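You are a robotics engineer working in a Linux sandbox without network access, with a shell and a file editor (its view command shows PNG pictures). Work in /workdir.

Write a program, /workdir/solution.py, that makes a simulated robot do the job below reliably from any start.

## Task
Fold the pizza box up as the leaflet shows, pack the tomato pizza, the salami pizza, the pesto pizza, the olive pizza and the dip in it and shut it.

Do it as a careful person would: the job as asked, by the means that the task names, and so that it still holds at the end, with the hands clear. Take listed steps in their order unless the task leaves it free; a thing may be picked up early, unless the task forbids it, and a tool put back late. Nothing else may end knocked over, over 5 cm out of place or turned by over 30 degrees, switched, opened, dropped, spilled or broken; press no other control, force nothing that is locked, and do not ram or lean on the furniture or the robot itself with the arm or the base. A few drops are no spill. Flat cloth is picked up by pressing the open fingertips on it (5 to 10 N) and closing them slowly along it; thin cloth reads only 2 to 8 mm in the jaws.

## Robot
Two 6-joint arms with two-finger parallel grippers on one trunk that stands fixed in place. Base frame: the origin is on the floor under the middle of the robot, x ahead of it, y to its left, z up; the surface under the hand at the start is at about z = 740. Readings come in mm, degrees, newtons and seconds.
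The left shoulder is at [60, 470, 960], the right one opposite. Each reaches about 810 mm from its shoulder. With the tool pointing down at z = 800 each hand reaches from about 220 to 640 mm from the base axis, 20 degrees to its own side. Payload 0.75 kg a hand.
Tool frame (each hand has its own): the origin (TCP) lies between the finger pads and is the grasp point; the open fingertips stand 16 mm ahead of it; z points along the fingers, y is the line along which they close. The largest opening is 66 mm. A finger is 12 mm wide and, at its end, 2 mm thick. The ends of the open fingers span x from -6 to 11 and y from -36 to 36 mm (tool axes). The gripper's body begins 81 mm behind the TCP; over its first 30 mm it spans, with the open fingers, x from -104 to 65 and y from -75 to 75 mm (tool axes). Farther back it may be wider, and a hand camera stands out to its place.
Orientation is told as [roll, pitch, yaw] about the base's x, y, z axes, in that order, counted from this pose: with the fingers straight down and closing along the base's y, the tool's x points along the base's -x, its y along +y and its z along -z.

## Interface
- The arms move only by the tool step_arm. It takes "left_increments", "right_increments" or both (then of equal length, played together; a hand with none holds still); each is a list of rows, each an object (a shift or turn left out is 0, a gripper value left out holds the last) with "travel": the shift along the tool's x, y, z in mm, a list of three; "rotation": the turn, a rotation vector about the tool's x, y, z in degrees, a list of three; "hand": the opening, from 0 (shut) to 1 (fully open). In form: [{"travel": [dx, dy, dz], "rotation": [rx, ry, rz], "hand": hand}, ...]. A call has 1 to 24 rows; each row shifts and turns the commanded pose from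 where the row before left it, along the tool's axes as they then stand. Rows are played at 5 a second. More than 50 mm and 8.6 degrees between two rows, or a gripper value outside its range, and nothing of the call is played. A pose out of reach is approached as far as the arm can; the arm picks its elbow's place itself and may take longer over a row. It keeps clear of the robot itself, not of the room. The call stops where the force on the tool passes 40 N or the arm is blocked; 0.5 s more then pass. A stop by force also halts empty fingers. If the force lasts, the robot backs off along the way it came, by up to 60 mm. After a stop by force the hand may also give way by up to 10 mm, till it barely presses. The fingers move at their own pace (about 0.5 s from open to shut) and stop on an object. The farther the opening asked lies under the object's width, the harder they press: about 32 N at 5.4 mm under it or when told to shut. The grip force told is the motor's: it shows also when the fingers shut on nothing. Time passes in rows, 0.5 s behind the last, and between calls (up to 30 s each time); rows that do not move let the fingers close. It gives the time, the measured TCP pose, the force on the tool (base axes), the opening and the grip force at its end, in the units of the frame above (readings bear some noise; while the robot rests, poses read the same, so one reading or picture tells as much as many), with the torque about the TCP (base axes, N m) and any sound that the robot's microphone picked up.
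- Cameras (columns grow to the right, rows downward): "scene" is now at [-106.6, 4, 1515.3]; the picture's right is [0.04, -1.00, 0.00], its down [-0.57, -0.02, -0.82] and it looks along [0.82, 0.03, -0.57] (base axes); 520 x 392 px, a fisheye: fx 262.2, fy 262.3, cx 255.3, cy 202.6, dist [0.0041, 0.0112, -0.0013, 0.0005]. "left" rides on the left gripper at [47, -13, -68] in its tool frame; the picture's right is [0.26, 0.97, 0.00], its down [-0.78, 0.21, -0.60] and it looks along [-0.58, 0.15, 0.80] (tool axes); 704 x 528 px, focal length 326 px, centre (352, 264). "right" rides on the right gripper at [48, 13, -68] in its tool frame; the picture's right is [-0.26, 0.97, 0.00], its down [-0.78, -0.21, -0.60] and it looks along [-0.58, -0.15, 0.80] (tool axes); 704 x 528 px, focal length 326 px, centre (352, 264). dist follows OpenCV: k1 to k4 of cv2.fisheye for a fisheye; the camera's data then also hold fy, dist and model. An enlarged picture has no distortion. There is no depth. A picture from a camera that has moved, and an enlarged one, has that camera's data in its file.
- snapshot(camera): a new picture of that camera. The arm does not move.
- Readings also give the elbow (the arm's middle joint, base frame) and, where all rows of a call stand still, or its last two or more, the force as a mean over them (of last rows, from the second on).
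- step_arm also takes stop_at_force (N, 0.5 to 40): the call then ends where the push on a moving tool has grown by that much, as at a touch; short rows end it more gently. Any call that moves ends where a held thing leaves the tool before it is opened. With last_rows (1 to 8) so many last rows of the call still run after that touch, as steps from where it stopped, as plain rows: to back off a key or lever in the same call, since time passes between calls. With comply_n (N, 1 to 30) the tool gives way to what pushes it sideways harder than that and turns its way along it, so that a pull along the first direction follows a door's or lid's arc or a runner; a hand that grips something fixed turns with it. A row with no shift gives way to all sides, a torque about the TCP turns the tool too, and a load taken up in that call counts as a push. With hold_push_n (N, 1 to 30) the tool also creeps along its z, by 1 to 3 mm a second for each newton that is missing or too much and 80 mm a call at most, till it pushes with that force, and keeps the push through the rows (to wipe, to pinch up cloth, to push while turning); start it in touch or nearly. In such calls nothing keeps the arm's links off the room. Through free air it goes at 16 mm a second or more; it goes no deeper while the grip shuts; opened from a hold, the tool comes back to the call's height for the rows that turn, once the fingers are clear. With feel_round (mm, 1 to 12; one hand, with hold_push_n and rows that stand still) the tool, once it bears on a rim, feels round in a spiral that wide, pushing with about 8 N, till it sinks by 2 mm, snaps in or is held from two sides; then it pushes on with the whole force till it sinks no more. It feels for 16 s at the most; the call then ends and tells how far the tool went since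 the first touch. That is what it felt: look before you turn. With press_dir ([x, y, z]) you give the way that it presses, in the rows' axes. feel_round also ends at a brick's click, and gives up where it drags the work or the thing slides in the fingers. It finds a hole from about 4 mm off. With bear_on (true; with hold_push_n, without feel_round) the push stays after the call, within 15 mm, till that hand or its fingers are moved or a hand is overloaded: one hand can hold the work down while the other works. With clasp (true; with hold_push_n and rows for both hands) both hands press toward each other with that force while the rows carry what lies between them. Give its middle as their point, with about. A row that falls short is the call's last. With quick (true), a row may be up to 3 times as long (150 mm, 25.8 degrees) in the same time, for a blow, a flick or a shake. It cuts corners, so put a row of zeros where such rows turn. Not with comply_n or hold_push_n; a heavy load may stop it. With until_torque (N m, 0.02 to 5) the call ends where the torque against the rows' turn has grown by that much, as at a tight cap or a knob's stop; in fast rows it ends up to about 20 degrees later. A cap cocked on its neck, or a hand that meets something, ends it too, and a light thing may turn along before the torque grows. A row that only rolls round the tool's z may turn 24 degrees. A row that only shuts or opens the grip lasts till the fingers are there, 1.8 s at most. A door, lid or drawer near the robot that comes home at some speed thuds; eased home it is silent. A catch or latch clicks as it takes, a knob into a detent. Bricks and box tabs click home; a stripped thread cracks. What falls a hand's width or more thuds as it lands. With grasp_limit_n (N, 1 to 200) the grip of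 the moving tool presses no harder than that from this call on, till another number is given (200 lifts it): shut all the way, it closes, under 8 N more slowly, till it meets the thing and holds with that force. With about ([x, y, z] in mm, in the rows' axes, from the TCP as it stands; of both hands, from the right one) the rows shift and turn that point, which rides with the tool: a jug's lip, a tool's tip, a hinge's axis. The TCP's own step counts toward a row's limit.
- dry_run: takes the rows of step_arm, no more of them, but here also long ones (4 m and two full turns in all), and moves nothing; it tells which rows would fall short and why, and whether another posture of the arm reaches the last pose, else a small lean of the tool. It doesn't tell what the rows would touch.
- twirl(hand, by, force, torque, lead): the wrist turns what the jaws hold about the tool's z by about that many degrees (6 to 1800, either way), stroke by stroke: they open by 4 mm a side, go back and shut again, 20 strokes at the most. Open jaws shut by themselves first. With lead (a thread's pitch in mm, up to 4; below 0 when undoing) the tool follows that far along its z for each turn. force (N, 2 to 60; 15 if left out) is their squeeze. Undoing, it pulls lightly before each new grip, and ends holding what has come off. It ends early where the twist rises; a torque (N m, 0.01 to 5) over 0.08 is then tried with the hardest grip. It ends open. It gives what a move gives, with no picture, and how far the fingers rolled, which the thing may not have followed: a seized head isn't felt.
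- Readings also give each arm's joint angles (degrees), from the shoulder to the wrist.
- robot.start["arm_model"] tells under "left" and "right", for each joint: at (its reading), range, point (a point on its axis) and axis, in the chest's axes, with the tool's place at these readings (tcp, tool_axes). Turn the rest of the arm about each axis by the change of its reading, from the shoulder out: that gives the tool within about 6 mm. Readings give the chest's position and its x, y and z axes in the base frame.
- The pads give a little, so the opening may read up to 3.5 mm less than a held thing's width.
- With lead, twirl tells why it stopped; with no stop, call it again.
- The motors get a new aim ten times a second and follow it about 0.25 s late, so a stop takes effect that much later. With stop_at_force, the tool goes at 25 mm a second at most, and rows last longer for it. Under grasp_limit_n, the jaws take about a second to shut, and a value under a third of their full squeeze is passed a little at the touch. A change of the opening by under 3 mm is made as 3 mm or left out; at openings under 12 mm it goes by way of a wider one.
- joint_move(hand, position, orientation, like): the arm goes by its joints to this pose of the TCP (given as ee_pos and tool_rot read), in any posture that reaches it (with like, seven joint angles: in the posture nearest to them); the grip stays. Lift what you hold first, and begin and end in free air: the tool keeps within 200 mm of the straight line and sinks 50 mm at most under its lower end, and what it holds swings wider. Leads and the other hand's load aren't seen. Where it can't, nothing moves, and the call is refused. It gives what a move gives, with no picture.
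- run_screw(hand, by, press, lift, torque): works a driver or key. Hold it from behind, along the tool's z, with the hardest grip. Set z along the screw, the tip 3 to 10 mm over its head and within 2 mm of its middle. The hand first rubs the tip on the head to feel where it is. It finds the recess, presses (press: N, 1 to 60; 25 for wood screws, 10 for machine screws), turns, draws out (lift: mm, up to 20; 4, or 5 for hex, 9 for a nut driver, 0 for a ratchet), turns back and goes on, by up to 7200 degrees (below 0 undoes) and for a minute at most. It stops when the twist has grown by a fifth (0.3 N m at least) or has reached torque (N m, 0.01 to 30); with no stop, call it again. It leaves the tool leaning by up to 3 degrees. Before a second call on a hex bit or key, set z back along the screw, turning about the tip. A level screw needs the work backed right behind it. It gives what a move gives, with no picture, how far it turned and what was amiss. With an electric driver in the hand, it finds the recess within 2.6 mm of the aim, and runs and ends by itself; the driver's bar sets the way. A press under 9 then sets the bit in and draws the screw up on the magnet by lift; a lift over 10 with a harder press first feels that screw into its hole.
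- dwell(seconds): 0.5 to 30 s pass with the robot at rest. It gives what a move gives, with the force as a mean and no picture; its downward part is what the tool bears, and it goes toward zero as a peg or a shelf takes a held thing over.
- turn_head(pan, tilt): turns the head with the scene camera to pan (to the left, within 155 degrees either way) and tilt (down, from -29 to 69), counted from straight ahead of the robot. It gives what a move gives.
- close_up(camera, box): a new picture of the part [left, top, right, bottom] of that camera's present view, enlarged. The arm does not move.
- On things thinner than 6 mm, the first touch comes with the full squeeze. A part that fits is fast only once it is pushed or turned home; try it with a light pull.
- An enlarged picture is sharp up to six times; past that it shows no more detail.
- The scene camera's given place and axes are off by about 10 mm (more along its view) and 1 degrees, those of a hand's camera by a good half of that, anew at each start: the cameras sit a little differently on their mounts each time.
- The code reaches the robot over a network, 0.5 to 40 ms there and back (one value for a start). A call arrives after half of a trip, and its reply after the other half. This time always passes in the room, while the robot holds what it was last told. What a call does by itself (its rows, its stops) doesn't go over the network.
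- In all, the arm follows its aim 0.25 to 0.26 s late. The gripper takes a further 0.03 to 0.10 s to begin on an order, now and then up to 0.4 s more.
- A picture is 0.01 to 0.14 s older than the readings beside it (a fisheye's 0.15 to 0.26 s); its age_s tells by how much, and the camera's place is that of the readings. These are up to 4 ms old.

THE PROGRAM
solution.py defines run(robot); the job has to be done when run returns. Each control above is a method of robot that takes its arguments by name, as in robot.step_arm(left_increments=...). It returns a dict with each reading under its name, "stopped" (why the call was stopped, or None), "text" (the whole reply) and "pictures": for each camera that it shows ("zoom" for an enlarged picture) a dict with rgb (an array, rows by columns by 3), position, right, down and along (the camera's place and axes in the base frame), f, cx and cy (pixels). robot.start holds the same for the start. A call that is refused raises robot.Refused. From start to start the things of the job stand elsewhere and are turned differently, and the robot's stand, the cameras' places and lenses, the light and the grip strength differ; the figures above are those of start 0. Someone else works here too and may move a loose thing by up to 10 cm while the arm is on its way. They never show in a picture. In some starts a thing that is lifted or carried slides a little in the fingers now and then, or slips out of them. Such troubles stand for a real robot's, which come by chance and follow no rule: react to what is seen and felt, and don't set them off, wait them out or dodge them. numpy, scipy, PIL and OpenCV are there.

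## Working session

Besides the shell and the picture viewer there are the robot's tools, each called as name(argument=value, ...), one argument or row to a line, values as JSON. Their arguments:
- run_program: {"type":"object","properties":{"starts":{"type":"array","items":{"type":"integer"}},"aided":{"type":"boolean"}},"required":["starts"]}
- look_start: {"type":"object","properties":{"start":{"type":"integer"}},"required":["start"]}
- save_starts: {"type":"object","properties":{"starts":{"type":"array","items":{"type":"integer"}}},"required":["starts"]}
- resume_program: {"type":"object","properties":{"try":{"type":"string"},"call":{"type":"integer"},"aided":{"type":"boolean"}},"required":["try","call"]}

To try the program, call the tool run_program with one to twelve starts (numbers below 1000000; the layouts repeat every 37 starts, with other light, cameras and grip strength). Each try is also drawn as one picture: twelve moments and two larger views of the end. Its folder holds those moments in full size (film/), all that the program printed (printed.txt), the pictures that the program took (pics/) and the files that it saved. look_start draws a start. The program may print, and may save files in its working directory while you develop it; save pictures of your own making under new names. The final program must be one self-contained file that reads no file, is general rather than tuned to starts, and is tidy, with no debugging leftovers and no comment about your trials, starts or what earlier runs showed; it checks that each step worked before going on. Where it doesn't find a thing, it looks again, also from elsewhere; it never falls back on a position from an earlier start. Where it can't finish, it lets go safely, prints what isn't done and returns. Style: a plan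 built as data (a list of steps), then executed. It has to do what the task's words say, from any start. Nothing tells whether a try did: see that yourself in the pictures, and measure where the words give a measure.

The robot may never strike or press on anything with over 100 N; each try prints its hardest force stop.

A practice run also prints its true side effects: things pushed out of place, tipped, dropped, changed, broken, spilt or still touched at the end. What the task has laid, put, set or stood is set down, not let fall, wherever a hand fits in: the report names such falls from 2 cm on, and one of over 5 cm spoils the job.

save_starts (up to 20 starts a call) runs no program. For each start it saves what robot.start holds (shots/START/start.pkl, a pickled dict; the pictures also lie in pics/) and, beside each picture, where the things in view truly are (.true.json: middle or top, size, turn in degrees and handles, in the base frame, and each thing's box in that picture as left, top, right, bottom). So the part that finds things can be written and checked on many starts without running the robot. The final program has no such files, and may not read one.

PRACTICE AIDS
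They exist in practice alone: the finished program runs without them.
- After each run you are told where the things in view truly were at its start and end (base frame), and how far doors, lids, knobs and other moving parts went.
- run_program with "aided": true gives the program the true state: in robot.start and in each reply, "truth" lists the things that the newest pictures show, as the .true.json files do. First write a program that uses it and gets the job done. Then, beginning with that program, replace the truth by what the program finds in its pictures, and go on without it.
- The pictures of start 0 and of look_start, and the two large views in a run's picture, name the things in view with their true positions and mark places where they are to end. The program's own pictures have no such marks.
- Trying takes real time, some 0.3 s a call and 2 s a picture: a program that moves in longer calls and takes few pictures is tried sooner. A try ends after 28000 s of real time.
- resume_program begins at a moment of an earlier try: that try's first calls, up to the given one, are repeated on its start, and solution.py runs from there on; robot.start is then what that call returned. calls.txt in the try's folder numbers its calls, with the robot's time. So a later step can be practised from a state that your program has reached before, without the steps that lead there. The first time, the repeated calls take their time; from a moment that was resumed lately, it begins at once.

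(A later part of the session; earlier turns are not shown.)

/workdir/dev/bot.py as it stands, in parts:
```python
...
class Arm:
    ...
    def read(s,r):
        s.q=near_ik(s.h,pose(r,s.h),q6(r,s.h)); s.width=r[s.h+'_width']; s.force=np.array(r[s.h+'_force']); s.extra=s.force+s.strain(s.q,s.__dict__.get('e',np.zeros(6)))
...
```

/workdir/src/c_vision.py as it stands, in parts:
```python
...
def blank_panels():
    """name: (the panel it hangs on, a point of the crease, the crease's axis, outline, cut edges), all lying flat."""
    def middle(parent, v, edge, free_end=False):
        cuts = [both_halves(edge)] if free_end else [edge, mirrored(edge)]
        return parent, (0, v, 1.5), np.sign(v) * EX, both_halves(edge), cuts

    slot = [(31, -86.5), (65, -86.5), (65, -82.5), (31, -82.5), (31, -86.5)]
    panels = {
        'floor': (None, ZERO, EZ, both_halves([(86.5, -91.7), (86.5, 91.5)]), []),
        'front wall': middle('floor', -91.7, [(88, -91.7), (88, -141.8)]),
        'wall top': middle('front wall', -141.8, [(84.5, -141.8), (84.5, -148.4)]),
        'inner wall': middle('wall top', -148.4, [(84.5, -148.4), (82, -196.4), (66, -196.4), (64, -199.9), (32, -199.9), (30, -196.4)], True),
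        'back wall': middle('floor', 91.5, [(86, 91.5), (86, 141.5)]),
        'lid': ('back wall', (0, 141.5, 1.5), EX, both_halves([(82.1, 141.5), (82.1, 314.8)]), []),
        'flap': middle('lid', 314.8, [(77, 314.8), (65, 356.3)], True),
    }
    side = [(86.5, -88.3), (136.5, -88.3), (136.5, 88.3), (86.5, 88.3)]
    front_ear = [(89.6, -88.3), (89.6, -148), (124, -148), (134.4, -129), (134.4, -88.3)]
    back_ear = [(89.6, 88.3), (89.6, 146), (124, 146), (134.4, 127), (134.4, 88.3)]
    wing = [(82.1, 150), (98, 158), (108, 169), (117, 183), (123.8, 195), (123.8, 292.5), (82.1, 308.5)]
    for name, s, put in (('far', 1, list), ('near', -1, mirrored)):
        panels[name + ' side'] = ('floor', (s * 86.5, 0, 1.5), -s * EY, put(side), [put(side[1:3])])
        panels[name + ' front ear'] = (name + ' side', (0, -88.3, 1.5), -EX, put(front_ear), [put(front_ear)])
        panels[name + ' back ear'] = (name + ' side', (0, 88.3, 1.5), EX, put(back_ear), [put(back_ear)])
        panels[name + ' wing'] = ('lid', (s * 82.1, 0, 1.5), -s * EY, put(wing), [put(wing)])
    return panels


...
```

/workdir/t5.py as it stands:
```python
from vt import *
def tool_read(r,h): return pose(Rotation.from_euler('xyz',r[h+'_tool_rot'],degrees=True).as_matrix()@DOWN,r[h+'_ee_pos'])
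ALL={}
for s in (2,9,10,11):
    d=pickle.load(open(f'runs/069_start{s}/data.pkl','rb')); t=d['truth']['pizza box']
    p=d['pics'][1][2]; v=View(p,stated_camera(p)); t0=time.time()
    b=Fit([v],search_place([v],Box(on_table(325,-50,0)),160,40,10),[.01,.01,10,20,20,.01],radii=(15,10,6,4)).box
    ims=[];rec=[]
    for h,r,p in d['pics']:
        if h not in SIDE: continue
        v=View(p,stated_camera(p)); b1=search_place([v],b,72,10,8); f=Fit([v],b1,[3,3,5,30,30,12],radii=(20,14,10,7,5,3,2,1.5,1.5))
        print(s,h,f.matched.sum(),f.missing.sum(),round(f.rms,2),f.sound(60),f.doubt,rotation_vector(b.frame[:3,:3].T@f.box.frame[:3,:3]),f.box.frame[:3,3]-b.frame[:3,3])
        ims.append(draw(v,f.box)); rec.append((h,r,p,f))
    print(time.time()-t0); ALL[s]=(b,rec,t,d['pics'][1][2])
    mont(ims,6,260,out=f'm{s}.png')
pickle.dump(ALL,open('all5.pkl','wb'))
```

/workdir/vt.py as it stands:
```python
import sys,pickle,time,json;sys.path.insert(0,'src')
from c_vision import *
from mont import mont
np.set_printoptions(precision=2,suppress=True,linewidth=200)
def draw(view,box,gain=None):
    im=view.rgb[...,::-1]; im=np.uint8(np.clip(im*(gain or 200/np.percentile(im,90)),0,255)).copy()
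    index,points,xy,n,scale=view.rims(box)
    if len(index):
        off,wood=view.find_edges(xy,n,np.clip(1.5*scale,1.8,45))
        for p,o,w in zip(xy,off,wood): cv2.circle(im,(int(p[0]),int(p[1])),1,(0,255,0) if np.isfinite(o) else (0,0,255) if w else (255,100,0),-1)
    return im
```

View /workdir/m.png

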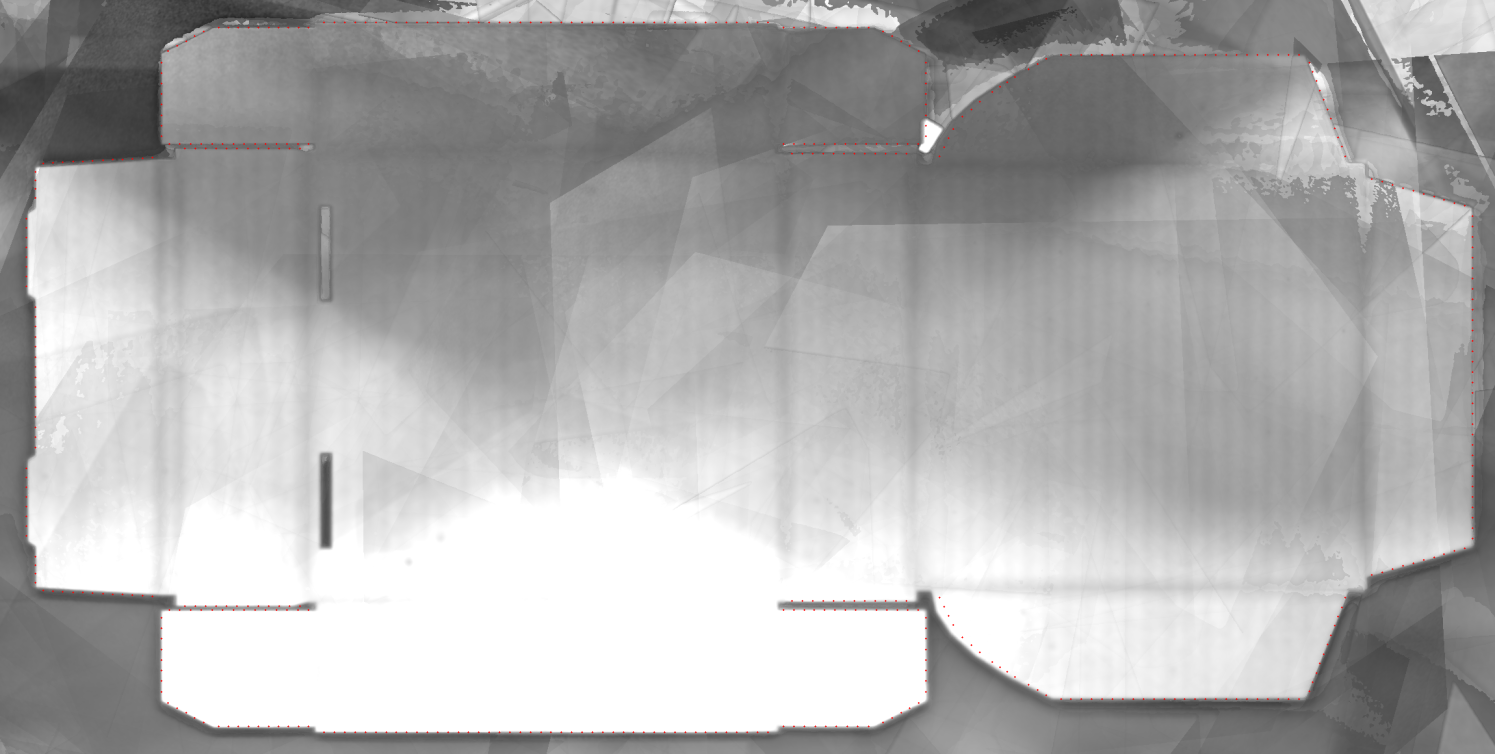

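```bash
cd /workdir; python3 - <<'EOF'
import re
s=open('src/c_vision.py').read()
s=s.replace("    slot = [(31, -86.5), (65, -86.5), (65, -82.5), (31, -82.5), (31, -86.5)]\n","")
s=s.replace("[(84.5, -148.4), (82, -196.4), (66, -196.4), (64, -199.9), (32, -199.9), (30, -196.4)]","[(83.9, -148.4), (81.1, -196.4), (66, -196.4), (64, -199.5), (32, -199.5), (30, -196.4)]")
s=s.replace("[(86, 91.5), (86, 141.5)]","[(86.5, 91.5), (86.5, 141.5)]").replace("[(77, 314.8), (65, 356.3)]","[(77.2, 314.8), (65.2, 356.4)]")
s=s.replace("[(89.6, 88.3), (89.6, 146), (124, 146), (134.4, 127), (134.4, 88.3)]","[(89.4, 88.3), (89.4, 146.1), (124, 146.1), (134.5, 127), (134.5, 88.3)]").replace("(134.4, -129), (134.4, -88.3)","(134.5, -129), (134.5, -88.3)")
s=s.replace("[(82.1, 150), (98, 158), (108, 169), (117, 183), (123.8, 195), (123.8, 292.5), (82.1, 308.5)]","[(82.1, 147.3), (91, 150.8), (100, 157.5), (110.5, 169.5), (123.8, 194.6), (123.8, 292.1), (82.1, 308.6)]")
open('src/c_vision.py','w').write(s)
EOF
python3 t5.py >/dev/null; python3 t6.py | grep -E "raw|^[0-9]"; python3 t8.py | grep wing; for n in 050 051 052; do echo == $n; cat runs/${n}_start0/solution.py | tail -n +4 | head -12; cut -c1-260 runs/${n}_start0/printed.txt | head -60; done
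```

```text
2 1.8012819290161133 [272.61   4.43   1.14] [271.0, 4.0, 741.0] 1.0
2 2.6834373474121094 [272.66   4.38   1.14] [271.0, 4.0, 741.0] 1.0
raw [0.12 0.16 0.14 0.41 0.39 0.53]
9 1.2868118286132812 [ 325.01 -118.92   12.85] [320.0, -123.0, 741.0] 12.0
9 2.249667167663574 [ 324.91 -118.66   12.86] [320.0, -123.0, 741.0] 12.0
raw [0.1  0.07 0.06 0.36 0.26 0.37]
10 1.576901912689209 [303.49 -12.48  29.3 ] [301.0, -15.0, 741.0] 29.0
10 2.2561774253845215 [303.23 -12.43  29.3 ] [301.0, -15.0, 741.0] 29.0
raw [0.05 0.09 0.05 0.21 0.27 0.22]
11 1.6662704944610596 [287.77  60.21 -27.04] [289.0, 62.0, 741.0] -27.0
11 2.2000436782836914 [288.05  60.16 -27.02] [289.0, 62.0, 741.0] -27.0
raw [0.08 0.02 0.06 0.21 0.34 0.42]
far wing (85,148)-0.3 (98,156)+0.6 (109,167)-0.0 (115,179)+0.4 (121,189)+0.2 (124,202)+0.0 (124,214)-0.0 (124,225)-0.0 (124,237)-0.0 (124,249)-0.1 (124,261)-0.0 (124,273)-0.0 (124,285)-0.1 (117,295)-0.1 (107,299)-0.0 (96,303)-0.0 (85,307)+0.0
near wing (-85,148)-0.2 (-98,156)+0.7 (-109,167)+0.0 (-115,179)+0.3 (-121,189)+0.1 (-124,202)-0.0 (-124,214)+0.0 (-117,295)-0.2 (-107,299)-0.1 (-96,303)-0.1 (-85,307)-0.3
== 050
def run(robot):
    b=Bot.load(robot,(49,184)); h='right'; ang=lambda k:b.truth[k]['now']
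    travel(b,h,T_of(R0,[330,-150,880]))
    drag(b,look(b),T_of(Rz(0),[315,-35,740])); park(b,'left')
    f=Fold(b,h,crease(look(b),0,86.5,-40),50,-1); a=42
    travel(b,h,f.byA(a,0,60,110)); f.stroke(a,pressing(a,50,84,162),6)
    B=look(b); print(b.angles())
    pin(b,'left',B,(0,60),lean('left',25))
    ear(b,'right',B,1,-1,ang('right side'),ang('right front ear'),top=152)
    ear(b,'right',look(b),-1,-1,95,-40,top=152)
    unpin(b,'left'); park(b,'left'); B=look(b); print(b.angles())
    pin(b,'right',B,(0,-30),lean('right',20))
189 drag r:e[ 1.7 -3.   0.8] F[ 6.  -1.8  7.9] w0.0 g23.0 l:e[-0.7  1.8  0.7] F[ 6.2 -0.2  7.8] w0.0 g23.0 ls=95 lfe=-40 rs=87 box[323.0, -36.0, 741.0]1 t0
190 drag r:e[-3.4 -1.2  0.9] F[ 1.  -2.7  2.6] w0.0 g23.1 l:e[-2.   1.7  0.6] F[2.6 3.4 6.1] w0.0 g22.6 ls=95 lfe=-40 rs=87 box[321.0, -36.0, 741.0]1 t0
191 drag r:e[-3.9  2.5  2.2] F[-2.6 -2.   0. ] w0.0 g22.9 l:e[-3.5 -1.7  1.7] F[-0.3  2.1 -0.8] w0.0 g23.0 ls=95 lfe=-40 rs=87 box[320.0, -38.0, 742.0]1 t0
201 top A [-36.6  -2.7  10.1] F [ 2.2 -0.8  9. ] w 15.2 g 3.4 ls=95 lfe=-40 lbe=-40 rs=145 rbe=-22 box[320.0, -38.0, 741.0]0 t0
ls=95 lfe=-40 rfe=-10 rs=87 rbe=-10 box[318.0, -39.0, 742.0]0 t0
STOPPED 206 stopped in row 4 (left hand): the force on the tool passed its limit at 42 N (the readings
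STOPPED 207 stopped in row 3 (left hand): the force on the tool passed its limit at 40 N (the readings
207 pin l:e[0. 0. 0.] F[-2.2  0.4  2.6] w0.0 g0.0 ls=95 lbe=-40 rfe=-10 rs=86 rbe=-10 box[318.0, -40.0, 742.0]0 t0
ear margin 27.063781658914152
214 grip r:e[ -1.8  -8.4 -14.4] F[ 2.3  2.1 -2. ] w0.0 g0.1 ls=95 lbe=-40 rfe=-10 rs=87 box[380.0, -125.0, 742.0]5 t0
216 top r:e[ -4.7 -10.1 -21.1] F[-2.6 -2.7  0.3] w0.0 g0.0 ls=95 lbe=-40 rfe=-10 rs=87 rbe=-11 box[380.0, -125.0, 742.0]5 t0
218 ear r:e[ -2.7  -5.  -17.7] F[ 0.   0.3 -1.9] w17.9 g0.1 ls=95 lfe=-40 lbe=-40 rs=87 rbe=-11 box[380.0, -125.0, 742.0]5 t0
ear margin 11.407387762600933
226 grip r:e[ 1.  -3.3 -0.9] F[0.7 1.8 4.5] w2.1 g19.5 ls=94 lfe=-40 lbe=-40 rbe=-11 box[381.0, -125.0, 742.0]6 t0
229 top r:e[-5.6  3.3 -1.7] F[2.6 1.2 1.5] w2.1 g19.1 ls=92 lfe=151 lbe=-40 rbe=-11 box[368.0, -120.0, 741.0]8 t0
231 ear r:e[-4.3  8.8 -5.6] F[-0.6 -0.3 -2.1] w18.1 g0.0 ls=92 lfe=89 lbe=-40 rbe=-11 box[373.0, -124.0, 742.0]4 t0
ls=92 lfe=89 lbe=-40 rs=87 box[373.0, -124.0, 742.0]4 t0
241 pin r:e[ 3.2 -2.2  0.7] F[ 4.3  7.4 24.9] w0.0 g24.0 ls=92 lfe=89 lbe=-40 rs=87 rbe=-11 box[373.0, -124.0, 741.0]4 t0
ear margin -99
Traceback (most recent call last):
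  File "solution.py", line 16, in run
    ear(b,'left',B,1,1,ang('right side'),ang('right back ear'),top=152)
    ~~~^^^^^^^^^^^^^^^^^^^^^^^^^^^^^^^^^^^^^^^^^^^^^^^^^^^^^^^^^^^^^^^^
  File "/workdir/dev/ops.py", line 140, in ear
    travel(b,h,T(now)@shift(0,0,-45),24); free(b,h,T(now),tol=1.5)
    ~~~~~~^^^^^^^^^^^^^^^^^^^^^^^^^^^^^^
  File "/workdir/dev/ops.py", line 147, in travel
    a=b.arm[h]; q0=a.qd+a.dq; q1=ik(h,inv(a.base)@T); A=a.goal; n=int(max(dist(A,T)[0]/35,abs(q1-q0).max()/8))+1
                                                                                              ~~^~~
TypeError: unsupported operand type(s) for -: 'NoneType' and 'float'
== 051
def run(robot):
    b=Bot.load(robot,(50,194)); h='right'; ang=lambda k:b.truth[k]['now']
    f=Fold(b,h,crease(boxT(b),0,86.5,-40),50,-1); a=35
    travel(b,h,f.byA(a,0,60,110)); f.stroke(a,pressing(a,50,84,164),6); ready(b,h,boxT(b))
    B=look(b); print(b.angles())
    pin(b,'left',B,(0,60),lean('left',25))
    ear(b,'right',B,1,-1,ang('right side'),ang('right front ear'),top=152)
    ear(b,'right',look(b),-1,-1,95,-40,top=152)
    unpin(b,'left'); ready(b,'left',B); ready(b,h,B); B=look(b); print(b.angles())
    pin(b,'right',B,(0,-30),lean('right',20))
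    ear(b,'left',B,1,1,ang('right side'),ang('right back ear'),top=152)
    ear(b,'left',look(b),-1,1,92,-40,top=152)
201 top A [-31.6  -3.4   6.4] F [ 4.6  2.7 15. ] w 13.4 g 7.9 ls=95 lfe=-40 lbe=-40 rs=148 rbe=-28 box[319.0, -39.0, 741.0]0 t0
ls=95 lfe=-40 rfe=-12 rs=88 box[317.0, -39.0, 742.0]0 t0
210 pin l:e[ 0.5 -1.4  1.1] F[ 5.5 -4.  23.6] w0.0 g22.1 ls=95 lbe=-40 rs=88 rbe=-12 box[317.0, -39.0, 741.0]0 t0
ear margin 28.38076493640081
214 grip r:e[-0.3 -0.5 -0.4] F[ 2.3  1.8 -2.1] w8.2 g0.1 ls=95 lbe=-40 rfe=-12 rs=88 rbe=-12 box[317.0, -39.0, 741.0]0 t0
216 top r:e[-0.7  2.7 -0.3] F[-2.7 -0.2  0.9] w2.0 g19.0 ls=95 lbe=-40 rfe=152 rs=88 rbe=-12 box[316.0, -38.0, 741.0]0 t0
218 ear r:e[-0.2 -1.5 -0.4] F[ 0.3 -0.8 -2.1] w17.8 g0.1 ls=95 lbe=-40 rfe=89 rs=88 rbe=-12 box[316.0, -38.0, 741.0]0 t0
ear margin -2.064232586285925
  # 221 ["w 2: the arm would meet the robot's body; short by 14.0 mm and 0.0 degrees)"]
STOPPED 221 
  # 222 ["w 1: the arm would meet the robot's body; short by 20.0 mm and 1.0 degrees)"]
STOPPED 222 
222 grip r:e[0. 0. 0.] F[-0.1 -0.3  0.5] w0.0 g0.0 ls=95 lfe=-40 lbe=-40 rs=88 rbe=-12 box[316.0, -38.0, 741.0]0 t0
STOPPED 223 stopped in row 7 (right hand): the force on the tool passed its limit at 45 N (the reading
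224 top r:e[-2.5  0.7 -0.1] F[ 0.3 -0.5  1.7] w0.0 g0.1 ls=86 lfe=-7 lbe=-40 rs=88 rbe=-12 box[316.0, -38.0, 741.0]0 t0
227 ear r:e[-5.4 -0.7 -2.2] F[-0.4 -0.4 -2.2] w17.9 g0.1 ls=86 lfe=-14 lbe=-40 rs=88 rbe=-12 box[316.0, -38.0, 741.0]0 t0
lfe=-14 rfe=89 rbe=-12 box[316.0, -38.0, 742.0]0 t0
238 pin r:e[-0.7 -0.9  0.4] F[-0.3 -1.8 26.1] w0.0 g25.2 ls=86 lfe=-14 rfe=89 rs=88 box[316.0, -38.0, 741.0]0 t0
ear margin 15.657818327298031
245 grip l:e[ 4.  -7.6 10.4] F[-3.   2.   0.6] w1.6 g32.5 ls=86 lfe=-14 rfe=89 rs=82 rbe=-13 box[316.0, -38.0, 741.0]0 t0
248 top l:e[ -5.2   4.1 -13.2] F[-1.8  2.6  1.3] w0.0 g24.8 ls=86 lfe=-14 rfe=89 rs=86 rbe=51 box[317.0, -38.0, 741.0]0 t0
250 ear l:e[ -5.2   4.3 -13.1] F[-0.6  0.4 -1.2] w17.9 g0.0 ls=86 lfe=-14 rfe=89 rs=86 rbe=51 box[317.0, -38.0, 741.0]0 t0
ear margin 1.4822510180810582
  # 253 ["w 1: the arm would meet the robot's body; short by 12.0 mm and 1.0 degrees)"]
STOPPED 253 
  # 254 ["w 1: the arm would meet the robot's body; short by 44.0 mm and 2.0 degrees)"]
STOPPED 254 
254 grip l:e[0. 0. 0.] F[-0.5 -0.7  1.6] w0.0 g6.2 ls=86 lfe=-14 lbe=-40 rs=86 rbe=51 box[317.0, -38.0, 741.0]0 t0
  # 255 ["w 1: the arm would meet the robot's body; short by 16.0 mm and 3.0 degrees)"]
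STOPPED 255 
256 top l:e[ 0.3  1.5 -2. ] F[-0.3  0.6  0.3] w0.0 g6.1 ls=86 lfe=-14 lbe=-40 rs=86 rbe=51 box[317.0, -38.0, 741.0]0 t0
  # 258 ['joint 6 at its end (1 is at the shoulder); short by 3.0 mm and 8.0 degrees)']
STOPPED 258 
  # 259 ['oint 6 at its end (1 is at the shoulder); short by 11.0 mm and 5.0 degrees)']
STOPPED 259 
259 ear l:e[0. 0. 0.] F[-0.8  1.9 -0.9] w0.0 g6.4 ls=85 lfe=-14 lbe=-40 rs=86 rbe=51 box[319.0, -47.0, 741.0]4 t0
lfe=-14 rfe=89 rbe=51 box[319.0, -47.0, 742.0]4 t0
266 ANGLE inner wall -0.0 lfe=-14 rfe=89 rbe=51 box[319.0, -47.0, 742.0]4 t0
273 bite A [-10.8  -4.5   7.7] F [ 1.1 -1.3  2.5] w 61.8 g 0.1 lfe=-14 rfe=89 rbe=51 box[319.0, -47.0, 742.0]4 t0
276 roll w57 g2 F6,15 0|w57 g2 F6,15 0
279 ANGLE inner wall 0.0 lfe=-14 rfe=89 rbe=51 box[319.0, -46.0, 742.0]4 t0
286 bite A [-12.1  -2.9   7.4] F [-0.1  0.   2.8] w 63.1 g 0.1 lfe=-14 rfe=89 rbe=51 box[319.0, -46.0, 742.0]4 t0
290 roll w57 g2 F6,15 0|w50 g0 F9,17 0
293 ANGLE inner wall 0.3 lfe=-14 rfe=89 rbe=51 box[319.0, -43.0, 742.0]4 t0
300 bite A [-10.6  -4.9   7.1] F [-0.1 -0.5  3.6] w 61.6 g 0.0 lfe=-14 rfe=89 rbe=51 box[318.0, -43.0, 742.0]4 t0
304 roll w55 g2 F8,17 0|w48 g0 F8,17 -0
307 ANGLE inner wall 0.2 lfe=-14 rfe=89 rbe=51 box[319.0, -40.0, 742.0]4 t0
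314 bite A [-12.2  -2.9   7.3] F [ 0.1 -0.3  3.1] w 62.9 g 0.0 lfe=-14 rfe=89 rbe=51 box[319.0, -40.0, 742.0]4 t0
317 roll w56 g0 F3,10 -0|w56 g0 F3,10 -0
320 ANGLE inner wall 0.0 lfe=-14 rfe=89 rs=86 rbe=51 box[319.0, -38.0, 742.0]4 t0
327 bite A [-12.4  -2.9   7.8] F [ 1.1 -0.5  0.9] w 61.9 g 0.0 lfe=-14 rfe=89 rbe=51 box[319.0, -38.0, 742.0]4 t0
330 roll w55 g1 F4,12 0|w55 g1 F4,12 0
333 ANGLE inner wall 0.0 lfe=-14 rfe=89 rs=86 rbe=51 box[318.0, -34.0, 742.0]4 t0
340 bite A [-12.6  -4.    8.6] F [-0.4  0.4  1.1] w 63.1 g 0.2 lfe=-14 rfe=89 rbe=51 box[318.0, -34.0, 742.0]4 t0
343 roll w56 g1 F6,15 0|w56 g1 F6,15 0
346 ANGLE inner wall 0.0 lfe=-14 rfe=89 rs=86 rbe=51 box[318.0, -32.0, 742.0]4 t0
353 bite A [-11.8  -3.1   7.6] F [-0.2  0.   2.8] w 62.9 g 0.0 lfe=-14 rfe=89 rbe=51 box[318.0, -32.0, 742.0]4 t0
356 roll w56 g0 F2,6 0|w56 g0 F2,6 0
364 pin l:e[-0.8  0.3  0.7] F[ 0.3  2.  29. ] w0.0 g6.3 ls=85 rfe=89 rs=86 rbe=51 box[318.0, -32.0, 741.0]4 t0
372 raise r:e[ 5.5  5.9 10.6] F[-0.6 -0.8 -2.7] w66.0 g0.1 ls=85 lfe=-14 rfe=89 rs=86 rbe=50 box[318.0, -32.0, 741.0]4 t0
== 052
def run(robot):
    b=Bot.load(robot,(51,206)); h='right'; ang=lambda k:b.truth[k]['now']
    f=Fold(b,h,crease(boxT(b),0,86.5,-40),50,-1); a=36
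    travel(b,h,f.byA(a,0,60,110)); f.stroke(a,pressing(a,50,84,172),6); ready(b,h,boxT(b))
    drag(b,look(b),T_of(Rz(0),[346,0,740])); ready(b,h,boxT(b))
    B=look(b); print(b.angles())
    pin(b,'left',B,(0,60),lean('left',25))
    ear(b,'right',B,1,-1,ang('right side'),ang('right front ear'),top=152)
    ear(b,'right',look(b),-1,-1,95,-40,top=152)
    unpin(b,'left'); ready(b,'left',B); ready(b,h,B); B=look(b); print(b.angles())
    pin(b,'right',B,(0,-30),lean('right',20))
    ear(b,'left',B,1,1,ang('right side'),ang('right back ear'),top=152)
214 top A [-28.6  -2.6   9.8] F [ 6.2  3.7 17.9] w 8.1 g 8.4 ls=95 lfe=-40 rfe=-29 rs=148 rbe=-30 box[316.0, -40.0, 741.0]-1 t0
lbe=-40 rbe=-13 box[346.0, -2.0, 742.0]0 t0
242 ear r:e[ 0.9 -0.9 -1.4] F[-0.5 -0.9 -3.1] w18.1 g0.1 ls=95 lbe=-40 rfe=89 rs=88 rbe=-13 box[345.0, -2.0, 741.0]0 t0
251 ear r:e[-0.1  0.7 -0.9] F[ 0.  -0.7 -2. ] w17.8 g0.0 ls=89 lfe=90 lbe=-40 rs=88 rbe=-13 box[345.0, -2.0, 741.0]0 t0
lbe=-40 rbe=-13 box[344.0, -1.0, 742.0]0 t0
271 ear l:e[ 1.2  0.5 -2.2] F[-0.1 -0.2 -3.1] w17.8 g0.1 ls=89 lbe=-40 rs=88 rbe=90 box[344.0, -1.0, 741.0]0 t0
281 ear l:e[-0.4  0.  -1.6] F[-0.1  0.7 -3. ] w17.9 g0.0 ls=90 lbe=89 rs=88 rbe=90 box[344.0, -1.0, 741.0]0 t0
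rbe=90 box[343.0, -2.0, 742.0]0 t0
300 ANGLE inner wall 0.1 lfe=89 rfe=89 box[331.0, -44.0, 742.0]0 t0
303 bite A [-8.1 -0.7  3.5] F [-1.3  2.7 13.2] w 62.9 g 0.0 lfe=89 rfe=89 box[331.0, -44.0, 742.0]0 t0
306 roll w58 g1 F3,21 0|w58 g1 F3,21 0
309 ANGLE inner wall 1.9000000000000001 ls=90 lfe=89 wt=1 iw=1 rfe=89 rs=88 box[331.0, -40.0, 742.0]0 t0
313 bite A [-7.5 -1.   3.3] F [ 0.6  2.  13. ] w 61.8 g 0.0 lfe=89 wt=1 iw=1 rfe=89 rs=88 box[331.0, -39.0, 742.0]0 t0
316 roll w56 g0 F2,20 1|w56 g0 F2,20 1
319 ANGLE inner wall 1.6 ls=90 lfe=89 wt=1 iw=1 rfe=89 rs=88 box[331.0, -34.0, 742.0]0 t0
322 bite A [-7.3 -1.2  3.6] F [ 0.3  1.7 13.7] w 61.5 g 0.0 lfe=89 rfe=89 rs=88 box[331.0, -33.0, 742.0]0 t0
332 roll w56 g6 F3,19 1|w56 g9 F7,23 8|w55 g9 F8,23 16|w53 g10 F9,23 29|w51 g10 F10,22 32
336 ANGLE inner wall 18.6 ls=90 lfe=89 wt=3 iw=16 rfe=86 rs=88 box[331.0, -24.0, 742.0]0 t0
353 back r:e[-1.1  0.8 -0.1] F[1.3 0.  1.2] w66.0 g0.0 fw=48 ls=90 lfe=90 wt=4 iw=18 rfe=89 rs=87 rbe=90 box[331.0, -24.0, 741.0]0 t0
356 roll[70  5 22 36 72  0] r:e[ 0.1 -1.4 -0.7] F[-3.2 -2.6  1.2] w65.9 g0.1 fw=69 ls=90 lfe=90 wt=5 iw=18 rfe=89 rs=87 rbe=90 box[331.0, -24.0, 741.0]0 t0
357 roll[90  5 22 36 25  0] r:e[ 0.9 -1.5 -0.7] F[-1.3 -2.3  0.7] w59.1 g0.0 fw=90 ls=90 lfe=90 wt=6 iw=20 rfe=90 rs=87 rbe=90 box[331.0, -24.0, 741.0]0 t0
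358 roll[90 18 32 36 12  0] r:e[ 1.  -1.4 -0.2] F[-3.8 -3.9  3.4] w59.1 g0.0 fw=90 ls=90 lfe=90 wt=15 iw=33 rfe=90 rs=87 rbe=90 box[331.0, -24.0, 741.0]0 t0
359 roll[91 38 48 36  8  0] r:e[2.7 0.2 3.1] F[-1.  -1.8  4.8] w53.7 g0.7 fw=90 ls=90 lfe=90 wt=41 iw=41 rfe=90 rs=87 rbe=90 box[331.0, -24.0, 741.0]0 t0
360 roll[85 15 22 36 16  0] r:e[-0.1 -1.3 -1.4] F[ 2.4  1.3 -2.4] w46.3 g0.0 fw=80 ls=90 lfe=90 wt=23 iw=24 rfe=89 rs=87 rbe=90 box[331.0, -24.0, 741.0]0 t0
361 roll[85 15 22 10 18  0] r:e[1.5 1.5 4.7] F[ 0.5 -0.8  5.6] w27.7 g1.5 fw=74 ls=90 lfe=90 wt=32 iw=31 rfe=89 rs=87 rbe=90 box[331.0, -24.0, 741.0]0 t0
362 roll[90 38 38 10 14  6] r:e[1.1 0.2 3.4] F[ 0.4 -0.4  4. ] w38.6 g2.2 fw=81 ls=90 lfe=90 wt=42 iw=39 rfe=89 rs=87 rbe=90 box[331.0, -24.0, 741.0]0 t0
363 roll[90 65 38 10 14 12] r:e[ 1.5 -5.9 -2.6] F[-1.9 -4.6 19.7] w36.7 g3.3 fw=73 ls=90 lfe=91 wt=75 iw=40 rfe=90 rs=90 rbe=90 box[331.0, -24.0, 741.0]0 t0
364 roll[90 92 38 10 14 14] r:e[ 1.4 -4.7  4.9] F[-4.1  2.8 22.3] w32.6 g5.6 fw=73 ls=90 lfe=90 wt=74 iw=42 rfe=90 rs=90 rbe=90 box[331.0, -24.0, 741.0]0 t0
365 roll[90 95 38 10 14 18] r:e[ 1.3 -5.3  5.5] F[-3.8  7.7 27.4] w33.5 g8.8 fw=73 ls=90 lfe=89 wt=74 iw=42 rfe=89 rs=90 rbe=90 box[331.0, -24.0, 741.0]0 t0
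366 roll[90 92 50 18  8  8] r:e[ 1.5 -3.8 11.2] F[-10.   -3.8  22.9] w26.8 g0.2 fw=78 ls=92 lfe=95 wt=70 iw=50 rfe=95 rs=92 rbe=90 box[331.0, -24.0, 741.0]0 t0
367 roll[90 92 58 24  3  6] r:e[ 1.7 -2.8 14.9] F[-14.8 -11.2  27.5] w24.8 g7.0 fw=83 ls=92 lfe=96 wt=61 iw=66 rfe=96 rs=92 rbe=90 box[331.0, -24.0, 741.0]0 t0
368 roll[90 88 76 29  2  5] r:e[ 3.7 -3.3  2. ] F[0.3 5.6 7. ] w18.6 g2.7 fw=89 ls=92 lfe=90 wt=77 iw=92 rfe=90 rs=92 rbe=90 box[331.0, -24.0, 741.0]0 t0
369 roll[90.  90.  92.  32.   1.5  5. ] r:e[3.6 2.3 6.4] F[-0.5  8.7 10.3] w13.8 g14.0 fw=89 ls=92 lfe=90 wt=75 iw=95 rfe=90 rs=91 rbe=90 box[331.0, -24.0, 741.0]0 t0
370 down r:e[ 4.  -0.2  4. ] F[2.  4.3 5.6] w8.5 g16.6 fw=90 ls=92 lfe=90 wt=70 iw=110 rfe=90 rs=91 rbe=90 box[331.0, -24.0, 741.0]0 t0
372 open r:e[4.4 1.7 4.6] F[-2.3  1.6 -1.1] w30.9 g1.1 fw=87 ls=92 lfe=90 wt=64 iw=89 rfe=90 rs=91 rbe=90 box[331.0, -24.0, 741.0]0 t0
```

```bash
cd /workdir; for n in 053; do echo == $n; cat runs/${n}_start0/solution.py | tail -n +4 | head -22; cut -c1-200 runs/${n}_start0/printed.txt | head -24; done; echo == 056; cut -c1-220 runs/056_start0/printed.txt | head -24;  echo == 068; cat runs/068_start0/solution.py | tail -n +4; cut -c1-200 runs/068_start0/printed.txt | head -30; echo == 062; cat runs/062_start0/solution.py | tail -n +4; cut -c1-200 runs/062_start0/printed.txt | tail -14; echo == 064; cut -c1-200 runs/064_start0/printed.txt
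```

```text
== 053
def run(robot):
    b=Bot.load(robot,(52,371)); h='right'; B=boxT(b); f=Fold(b,h,crease(B,-90,0,-91.7),0,-1)
    b.play({h:[(f.byB(0,9.6,1.5,22),0,f.force(0,0))]*2},grasp_limit_n=8); st(b,'light',h)
    for z in (18,14,10):
        b.play({h:[(f.byB(0,9.6,1.5,z),0,f.force(0,8))]*2},grasp_limit_n=8); st(b,f'z{z}',h)
    b.play({h:[(f.byB(0,16,1.5,20),16,Z)]*2},grasp_limit_n=200); st(b,'open',h)
    b.play({h:[(f.byB(0,16,1.5,z),16,Z) for z in (28,34,38,38)]},grasp_limit_n=200); st(b,'up',h)
    b.play({h:[(f.byB(0,10,1.5,38),7,Z)]*3},grasp_limit_n=200); st(b,'close',h)
    for z in (35,32,29,26,22):
        b.play({h:[(f.byB(0,10,1.5,z),7,f.force(0,12))]*2},grasp_limit_n=200); st(b,f'z{z}',h)
    look(b,h)
    b.play({h:[(f.byB(0,24,8,24),24,Z)]*3},grasp_limit_n=200); st(b,'open',h)
372 light r:e[3.8 0.1 4. ] F[-4.1 -2.  -7.1] w8.7 g10.1 fw=90 ls=92 wt=70 iw=110 rfe=90 rs=91 rbe=90 box[331.0, -24.0, 742.0]0 t0
373 z18 r:e[ 3.9 -0.5  3.3] F[ 0.7  2.6 14.1] w9.2 g8.6 fw=90 ls=92 wt=74 iw=106 rfe=90 rs=91 rbe=90 box[331.0, -24.0, 741.0]0 t0
374 z14 r:e[ 4.1 -0.5  3.4] F[ 0.   2.5 14.8] w9.4 g9.8 fw=90 ls=92 wt=74 iw=106 rfe=90 rs=91 rbe=90 box[331.0, -24.0, 741.0]0 t0
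375 z10 r:e[ 4.3 -0.2  3.1] F[ 1.3  3.9 14.4] w9.2 g8.6 fw=90 ls=92 wt=75 iw=106 rfe=90 rs=91 rbe=90 box[331.0, -24.0, 741.0]0 t0
376 open r:e[ 3.3 -1.2  0.7] F[-1.2 -0.1 -1.8] w16.1 g0.1 fw=90 ls=92 wt=73 iw=106 rfe=90 rs=91 rbe=90 box[331.0, -24.0, 741.0]0 t0
377 up r:e[ 3.9 -1.2  1.4] F[-0.9 -0.6 -2.1] w16.1 g0.1 fw=90 ls=92 wt=73 iw=106 rfe=90 rs=91 rbe=90 box[331.0, -24.0, 741.0]0 t0
378 close r:e[ 4.4 -0.2  1.6] F[3.2 6.1 0.8] w8.8 g12.0 fw=90 ls=92 wt=72 iw=108 rfe=90 rs=90 rbe=90 box[332.0, -24.0, 741.0]0 t0
379 z35 r:e[ 4.6 -0.1  4.2] F[ 0.5  3.7 18.9] w8.8 g12.8 fw=90 ls=92 wt=75 iw=105 rfe=90 rs=90 rbe=90 box[332.0, -24.0, 741.0]0 t0
380 z32 r:e[ 4.7 -0.3  5.4] F[-0.7  3.4 20.4] w9.0 g12.6 fw=90 ls=92 wt=76 iw=104 rfe=90 rs=90 rbe=90 box[332.0, -24.0, 741.0]0 t0
381 z29 r:e[ 4.8 -0.2  5.8] F[-0.1  3.  20.7] w9.1 g13.5 fw=90 ls=92 wt=76 iw=104 rfe=90 rs=90 rbe=90 box[332.0, -24.0, 741.0]0 t0
382 z26 r:e[ 5.  -0.3  5.7] F[-0.9  2.4 21.1] w9.2 g14.0 fw=90 ls=92 wt=77 iw=104 rfe=90 rs=90 rbe=90 box[332.0, -24.0, 741.0]0 t0
383 z22 r:e[ 5.1 -0.4  6.3] F[ 0.2  1.5 21.5] w9.2 g13.1 fw=90 ls=92 wt=77 iw=103 rfe=90 rs=90 rbe=90 box[332.0, -24.0, 741.0]0 t0
385 open r:e[ 5.  -2.   2.4] F[ 0.   1.  -1.6] w24.1 g0.0 fw=90 ls=92 wt=76 iw=103 rs=90 rbe=90 box[332.0, -24.0, 741.0]0 t0
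== 056
385 open r:e[ 5.2 -2.3  1.7] F[ 0.2 -0.3 -1.6] w24.1 g0.1 fw=90 ls=92 wt=76 lbe=89 iw=103 rs=90 box[332.0, -24.0, 741.0]0 t0
391 over r:e[-1.   0.2 -0.1] F[-1.   1.  -1.4] w0.0 g24.7 fw=90 ls=92 wt=76 lbe=89 iw=103 rs=90 box[332.0, -24.0, 741.0]0 t0
  # 392 ['heard: click, click']
392 F5 r:e[-1.3  0.6  1.2] F[-0.8 -0.8 17. ] w0.0 g24.6 fw=90 ls=92 wt=81 lbe=89 iw=98 rs=90 box[332.0, -24.0, 741.0]0 t0
393 F10 r:e[-1.3  0.7  0.7] F[ 0.3  1.6 19.3] w0.0 g24.0 fw=90 ls=92 wt=85 lbe=89 iw=94 rs=90 box[332.0, -24.0, 741.0]0 t0
394 F14 r:e[-1.1 -0.3  0.4] F[ 0.9  0.9 24.2] w0.0 g24.5 fw=90 ls=92 wt=90 lbe=89 iw=90 rs=90 box[332.0, -24.0, 741.0]0 t0
395 F17 r:e[-1.1 -0.5  0.3] F[ 2.6  4.1 30. ] w0.0 g23.7 fw=89 ls=92 wt=90 lbe=89 iw=89 rs=90 box[332.0, -24.0, 741.0]0 t0
396 off r:e[-0.6  0.2 -1. ] F[-0.8  0.1 -2.4] w0.0 g24.4 fw=89 ls=92 wt=90 lbe=89 iw=89 rs=90 box[332.0, -24.0, 741.0]0 t0
fw=89 wt=90 lbe=89 iw=89 box[331.0, -23.0, 741.0]0 t0
416 ANGLE left lid wing 0.1 fw=89 wt=90 lbe=89 iw=89 rbe=90 box[366.0, -46.0, 742.0]0 t0
423 bite A [-7.  -0.9  3.4] F [-0.   1.8 13.7] w 50.4 g 0.6 fw=89 wt=90 lbe=89 iw=89 box[366.0, -46.0, 742.0]0 t0
  # 425 ["w 1: the arm would meet the robot's body; short by 18.0 mm and 3.0 degrees)"]
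STOPPED 425 
Traceback (most recent call last):
  File "solution.py", line 14, in run
    fold(b,'left',(180,-82.1,245),41.7,-1,'left lid wing',goal=88); ready(b,'left',B)
    ~~~~^^^^^^^^^^^^^^^^^^^^^^^^^^^^^^^^^^^^^^^^^^^^^^^^^^^^^^^^^^
  File "/workdir/dev/ops.py", line 91, in fold
    if th<8: f.pry()
             ~~~~~^^
== 068
def go(robot):
    b=Bot.load(robot,(56,416)); B=look(b); print(b.angles(),[k for k in b.truth])
    ready(b,'left',B); ready(b,'right',B); drag(b,B,T_of(Rz(6),[350,-60,740]),{'right':(0,-40),'left':(0,210)}); B=look(b); ready(b,'right',B)
    f=Fold(b,'left',crease(look(b),90,0,314.8),41.5,1,key='lid flap'); f.pry(13); look(b); print(b.angles())
    if now(b,'lid flap')<18: Fold(b,'left',crease(look(b),90,0,314.8),41.5,1,key='lid flap').again(now(b,'lid flap'))
    B=look(b); print(b.angles())
    pin(b,'right',B,(0,-10),lean('right',22),20)
    lift_lid(b,B,now(b,'lid flap'))
    for su in (1,-1):
        wing1(b,su); wing2(b,su)
    look(b); print(b.angles())
def run(robot):
    try: go(robot)
    except Stop: pass
 box[366.0, -46.0, 742.0]0 t0 ['pizza box', 'tomato pizza', 'inside', 'salami pizza', 'pesto pizza', 'olive pizza', 'dip', 'lid', 'left lid wing', 'front wall', 'left side', 'back wall', 'left front e
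440 bite A [-13.9   1.9   3.8] F [ 1.8 -0.8 15. ] w 53.6 g 0.0  box[349.0, -64.0, 742.0]4 t0
441 bear k1.00 x[-6.9  1.1  6.6] b[-0.2  1.1 -0.5  1.1  0.4 -0.9] A [-13.3   2.    3.5] F [-0.9 -6.6 25.2] w 53.0 g 0.1  box[349.0, -64.0, 742.0]4 t0
449 roll w52 g9 F9,26 k1.0 2|w51 g10 F8,30 k1.0 10|w51 g8 F9,28 k1.0 18|w50 g10 F10,28 k1.0 26|w49 g9 F9,29 k1.0 33|w48 g10 F11,29 k1.0 40|w48 g9 F11,28 k1.0 48|w47 g9 F12,30 k1.0 52 [ 0.  0. -0.]
flap=26 box[351.0, -68.0, 741.0]4 t0
flap=26 box[351.0, -68.0, 741.0]4 t0
463 lift l:e[ 3.3  5.3 -4. ] F[-0.1  1.  -3.1] w40.0 g0.4 lid=14 flap=28 box[351.0, -68.0, 741.0]4 t0
464 lift l:e[ 9.8  6.4 -1.2] F[-3.4  3.5 -0.8] w40.0 g0.5 bw=54 flap=31 box[351.0, -68.0, 741.0]4 t0
465 lift l:e[16.6  4.   4.8] F[-2.6  5.1  0.3] w40.0 g0.0 bw=88 flap=31 box[351.0, -68.0, 741.0]4 t0
467 lid l:e[ 2.8  2.7 -3.8] F[ 0.3 -0.1  1. ] w40.0 g0.0 flap=28 box[351.0, -69.0, 741.0]4 t0
468 lid l:e[ 1.8  2.4 -5.6] F[ 2.4 -0.3 -1.9] w40.0 g0.1 bw=35 flap=27 box[351.0, -69.0, 741.0]4 t0
475 at l:e[ 1.2 -0.7 -0.8] F[-0.2  0.7 -2.4] w24.1 g0.0 flap=27 box[351.0, -69.0, 741.0]4 t0
476 grip l:e[ 1.8 -1.3  0. ] F[-0.2 -0.1  0.7] w1.8 g32.0 flap=27 box[351.0, -69.0, 741.0]4 t0
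477 turn l:e[ 2.1  0.1 -1.5] F[ 5.1 -4.  -1.7] w2.0 g31.3 flap=27 rlw=39 box[351.0, -69.0, 741.0]4 t0
478 turn l:e[ 0.6 -0.1 -1.3] F[ 4.1 -3.  -1.1] w2.0 g31.8 lid=2 flap=27 rlw=81 box[351.0, -69.0, 741.0]4 t0
479 turn l:e[-0.8  0.4 -2.1] F[0.3 0.1 1.1] w2.0 g32.0 lid=2 flap=23 rlw=115 box[351.0, -69.0, 741.0]4 t0
482 wing l:e[ 3.1  2.4 -3. ] F[-0.7 -0.1 -2.2] w17.9 g0.1 flap=23 rlw=66 box[351.0, -69.0, 741.0]4 t0
489 at l:e[-1.7  0.4 -3. ] F[-0.8 -0.6 -1.3] w62.8 g0.1 lid=-1 flap=23 rlw=66 box[350.0, -69.0, 741.0]4 t0
491 pinch l:e[ 2.2  2.  -4. ] F[ 0.5  0.6 -2.5] w45.4 g0.9 lid=-1 flap=23 rlw=81 box[350.0, -69.0, 741.0]4 t0
492 pinch l:e[ 4.2  2.6 -3.6] F[ 4.2 -0.2 -3.3] w33.5 g1.3 lid=-1 flap=23 rlw=103 box[350.0, -69.0, 741.0]4 t0
493 pinch l:e[ 5.9  3.  -2.8] F[ 4.2 -0.2 -3.6] w25.7 g0.9 lid=-1 flap=23 rlw=117 box[349.0, -69.0, 741.0]5 t0
495 pinch l:e[-1.2  2.8  1.9] F[ 3.7 -2.5 -4.4] w14.3 g5.1 lid=-1 flap=23 rlw=143 box[348.0, -67.0, 742.0]7 t0
498 wing l:e[-2.2  0.9  2.9] F[-0.2 -0.8 -1.8] w53.6 g0.1 flap=23 rlw=84 box[346.0, -68.0, 741.0]9 t0
  # 504 ["w 3: the arm would meet the robot's body; short by 15.0 mm and 0.0 degrees)"]
STOPPED 504  [('left', array([-0.9,  2.3,  2.5]))]
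== 062
def go(robot):
    b=Bot.load(robot,(59,611)); h='right'; B=boxT(b); ready(b,'left',B)
    for where,ys,key,top in (((180,-82.1,235),-1,'left lid wing',162),((0,82.1,235),1,'right lid wing',158)):
        f=Fold(b,'left',crease(look(b),*where),41.7,ys,key=key); f.stroke(25,pressing(25,41.7,86,top),6); ready(b,'left',B)
    B=look(b); print(b.angles())
    drag(b,B,T_of(Rz(0),[335,-20,740]),{'right':(0,-30),'left':(0,220)}); ready(b,'left',B); ready(b,h,B); B=look(b)
    pin(b,h,B,(0,-10),lean(h,22))
    lift_lid(b,B,45); unpin(b,h); ready(b,h,B); B=look(b); print(b.angles()); s0=35
    T=lambda z:plane(B,(-89,53+z),-45)
    travel(b,h,T(50),0); free(b,h,T(5),tol=1); b.play({h:[(T(1),None,Z),(T(0),None,[0,0,-12])]}); st(b,'pin',h)
    swing(b,B,s0,[(s0,160,75,-12),(s0+5,160,75,-1.5),(60,130,68,-1.5),(88,100,58,-1.5),(112,45,51,-1.5),(128,45,51,-1),(140,45,51,-1),(155,45,38,-1)])
    look(b)
    F=lambda gam,th,r,d=-1.5:plane(B,flappt(90,gam,th,r,d),-45)
    free(b,h,[T(6),plane(B,(-125,75),-45),plane(B,(-125,140),-45),F(155,45,22,-8)],tol=1.5)
    for k in ([(155,th,22) for th in span(45,75,6)],[(155,th,22) for th in span(81,104,6)],[(g,104,22) for g in span(155,170,3)[1:]]):
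        b.play({h:[(F(*x),None,B[:3,:3]@[0,4,0]) for x in k]}); st(b,'flap',h)
    look(b)
    P=lambda z:plane(B,(-62,53+z),-20)
    free(b,h,[F(170,104,22,-15),plane(B,(-100,110),-35),P(45)]); st(b,'off',h)
    b.play({h:[(P(z),None,[0,0,-3]) for z in span(45,0,5)]+[(P(0),None,[0,0,-15])]}); st(b,'press',h); wait(b,5)
    free(b,'left',b.arm['left'].goal@shift(0,0,-80)); st(b,'leftoff',h)
    unpin(b,h); st(b,'free',h); wait(b,20); ready(b,h,B); look(b); print(b.angles())
def run(robot):
    try: go(robot)
    except Stop: pass
683 swing[ 60.  130.   68.   -1.5] l:e[ 0.7 -0.5  1. ] F[-0.6 -0.2 -1.8] w54.0 g0.0 lid=2 llw=94 flap=43 rlw=97 box[340.0, -25.0, 742.0]0 t0
684 swing[ 88.  100.   58.   -1.5] l:e[1.  0.1 0.2] F[-2.   2.7  0.6] w54.0 g0.0 lid=5 llw=94 bw=85 flap=43 rlw=97 box[340.0, -25.0, 742.0]0 t0
685 swing[112.   45.   51.   -1.5] l:e[4.3 0.1 0.7] F[-1.6  5.3  3.9] w54.0 g0.1 lid=22 llw=94 bw=90 rlw=97 box[340.0, -25.0, 742.0]0 t0
686 swing[128.  45.  51.  -1.] l:e[4.  0.3 0.6] F[-3.1  5.   1.9] w54.0 g0.0 lid=38 llw=94 bw=90 rlw=97 box[340.0, -25.0, 742.0]0 t0
687 swing[140.  45.  51.  -1.] l:e[4.5 0.8 0.7] F[-4.2  8.5  4.3] w54.5 g1.6 lid=49 llw=94 bw=90 flap=43 rlw=97 box[340.0, -25.0, 741.0]0 t0
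688 swing[155.  45.  38.  -1.] l:e[ 5.  -0.2  1.9] F[-0.2  3.1 -1. ] w53.8 g0.1 lid=64 llw=94 bw=90 flap=43 rlw=97 box[340.0, -25.0, 742.0]0 t0
693 flap r:e[0.1 2.9 3.3] F[-2.4 -4.8  2.6] w0.0 g24.5 lid=63 llw=94 flap=87 rlw=97 box[341.0, -28.0, 741.0]0 t0
694 flap r:e[0.3 3.2 2.7] F[-2.4 -5.3  1.3] w0.0 g24.5 lid=63 llw=94 flap=112 rlw=97 box[341.0, -28.0, 741.0]0 t0
695 flap r:e[-0.5  5.6  4.4] F[ 1.  -0.5  1.7] w0.0 g24.0 lid=60 llw=94 flap=77 rlw=97 box[341.0, -29.0, 741.0]0 t0
697 off r:e[ 1.8 -4.6 -1.6] F[-3.3 -4.4  0.2] w0.0 g24.4 lid=52 llw=94 flap=115 rlw=97 box[343.0, -32.0, 741.0]0 t0
698 press r:e[ -5.2 -12.5 -20.6] F[ 3.2 -2.5  7.4] w0.0 g24.4 lid=70 llw=94 flap=118 rlw=97 box[341.0, -33.0, 741.0]-1 t0
700 leftoff r:e[ -5.7 -12.2 -20.9] F[ 4.8 -1.2  8.8] w0.0 g24.3 lid=70 llw=94 flap=118 rlw=97 box[341.0, -33.0, 741.0]-1 t0
701 free r:e[1.7 0.8 0.3] F[ 0.1 -0.3 -1.3] w0.0 g24.1 lid=44 llw=94 flap=68 rlw=97 box[340.0, -27.0, 741.0]-1 t0
lid=44 llw=94 bw=57 flap=68 rlw=97 box[340.0, -27.0, 741.0]-1 t0
== 064
690 start r:e[-0.8 -0.2  0.1] F[-0.9 -0.4 -2.5] w0.0 g24.1 lid=61 bw=90 flap=43 rlw=97 box[340.0, -28.0, 741.0]0 t0
691 flap r:e[1.2 1.9 1.5] F[-2.7 -3.9  2.2] w0.0 g24.8 lid=57 bw=90 flap=71 rlw=97 box[340.0, -32.0, 741.0]0 t0
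[-89.5  81.4] [88.1 44.7]
692 flap r:e[1.4 1.4 0.9] F[-2.9 -4.9  1.6] w0.0 g24.6 lid=56 bw=90 flap=98 rlw=97 box[340.0, -32.0, 741.0]0 t0
[-74.4  71.9] [87.9 45.8]
693 down r:e[1.2 1.6 1.1] F[ 1.3 -0.6  1.6] w0.0 g24.4 l:e[ 5.3 -5.5  8.1] F[-1.3  4.4  4. ] w54.1 g0.3 lid=61 bw=90 flap=101 rlw=97 box[340.0, -32.0, 741.0]0 t0
[-75.4  58.1] [88.5 45.2]
694 down r:e[ 0.6  0.  -1.7] F[ 0.5 -3.5 -1.5] w0.0 g24.1 l:e[ 4.6 -3.4  5.7] F[-1.9  3.9 15.9] w54.9 g2.8 lid=71 bw=87 flap=104 rlw=97 box[340.0, -32.0, 741.0]0 t0
695 down r:e[ 0.6 -0.2 -2.1] F[ 0.4 -1.7 -1.1] w0.0 g24.2 l:e[ 4.4 -3.   5.9] F[ 1.9  3.5 13.5] w54.9 g2.1 lid=76 bw=86 flap=107 rlw=97 box[340.0, -32.0, 741.0]0 t0
696 down r:e[ 0.4 -0.4 -2.6] F[-0.2 -3.5 -2.6] w0.0 g24.4 l:e[ 3.2 -2.6  1.8] F[-1.   5.5 13.9] w54.6 g2.4 lid=83 bw=87 flap=110 rlw=97 box[339.0, -29.0, 741.0]0 t0
698 off r:e[ 1.2 -2.1 -0.4] F[-3.5 -3.4 -0.2] w0.0 g24.6 lid=94 bw=88 flap=85 rlw=96 box[336.0, -29.0, 741.0]0 t0
699 press r:e[-1.4 -2.9 -5.7] F[ 4.3  4.8 18.5] w0.0 g24.6 lid=94 bw=88 flap=85 rlw=96 box[336.0, -29.0, 741.0]0 t0
701 leftoff r:e[-1.4 -3.5 -5.8] F[ 3.9  1.9 21.9] w0.0 g24.0 lid=94 llw=94 bw=88 flap=86 rlw=96 box[336.0, -29.0, 741.0]1 t0
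702 free r:e[ 0.8 -0.3 -1. ] F[-0.3 -1.  -2.1] w0.0 g24.3 lid=94 bw=88 flap=85 rlw=96 box[335.0, -30.0, 742.0]0 t0
lid=94 bw=88 flap=85 rlw=96 box[335.0, -30.0, 742.0]0 t0
```

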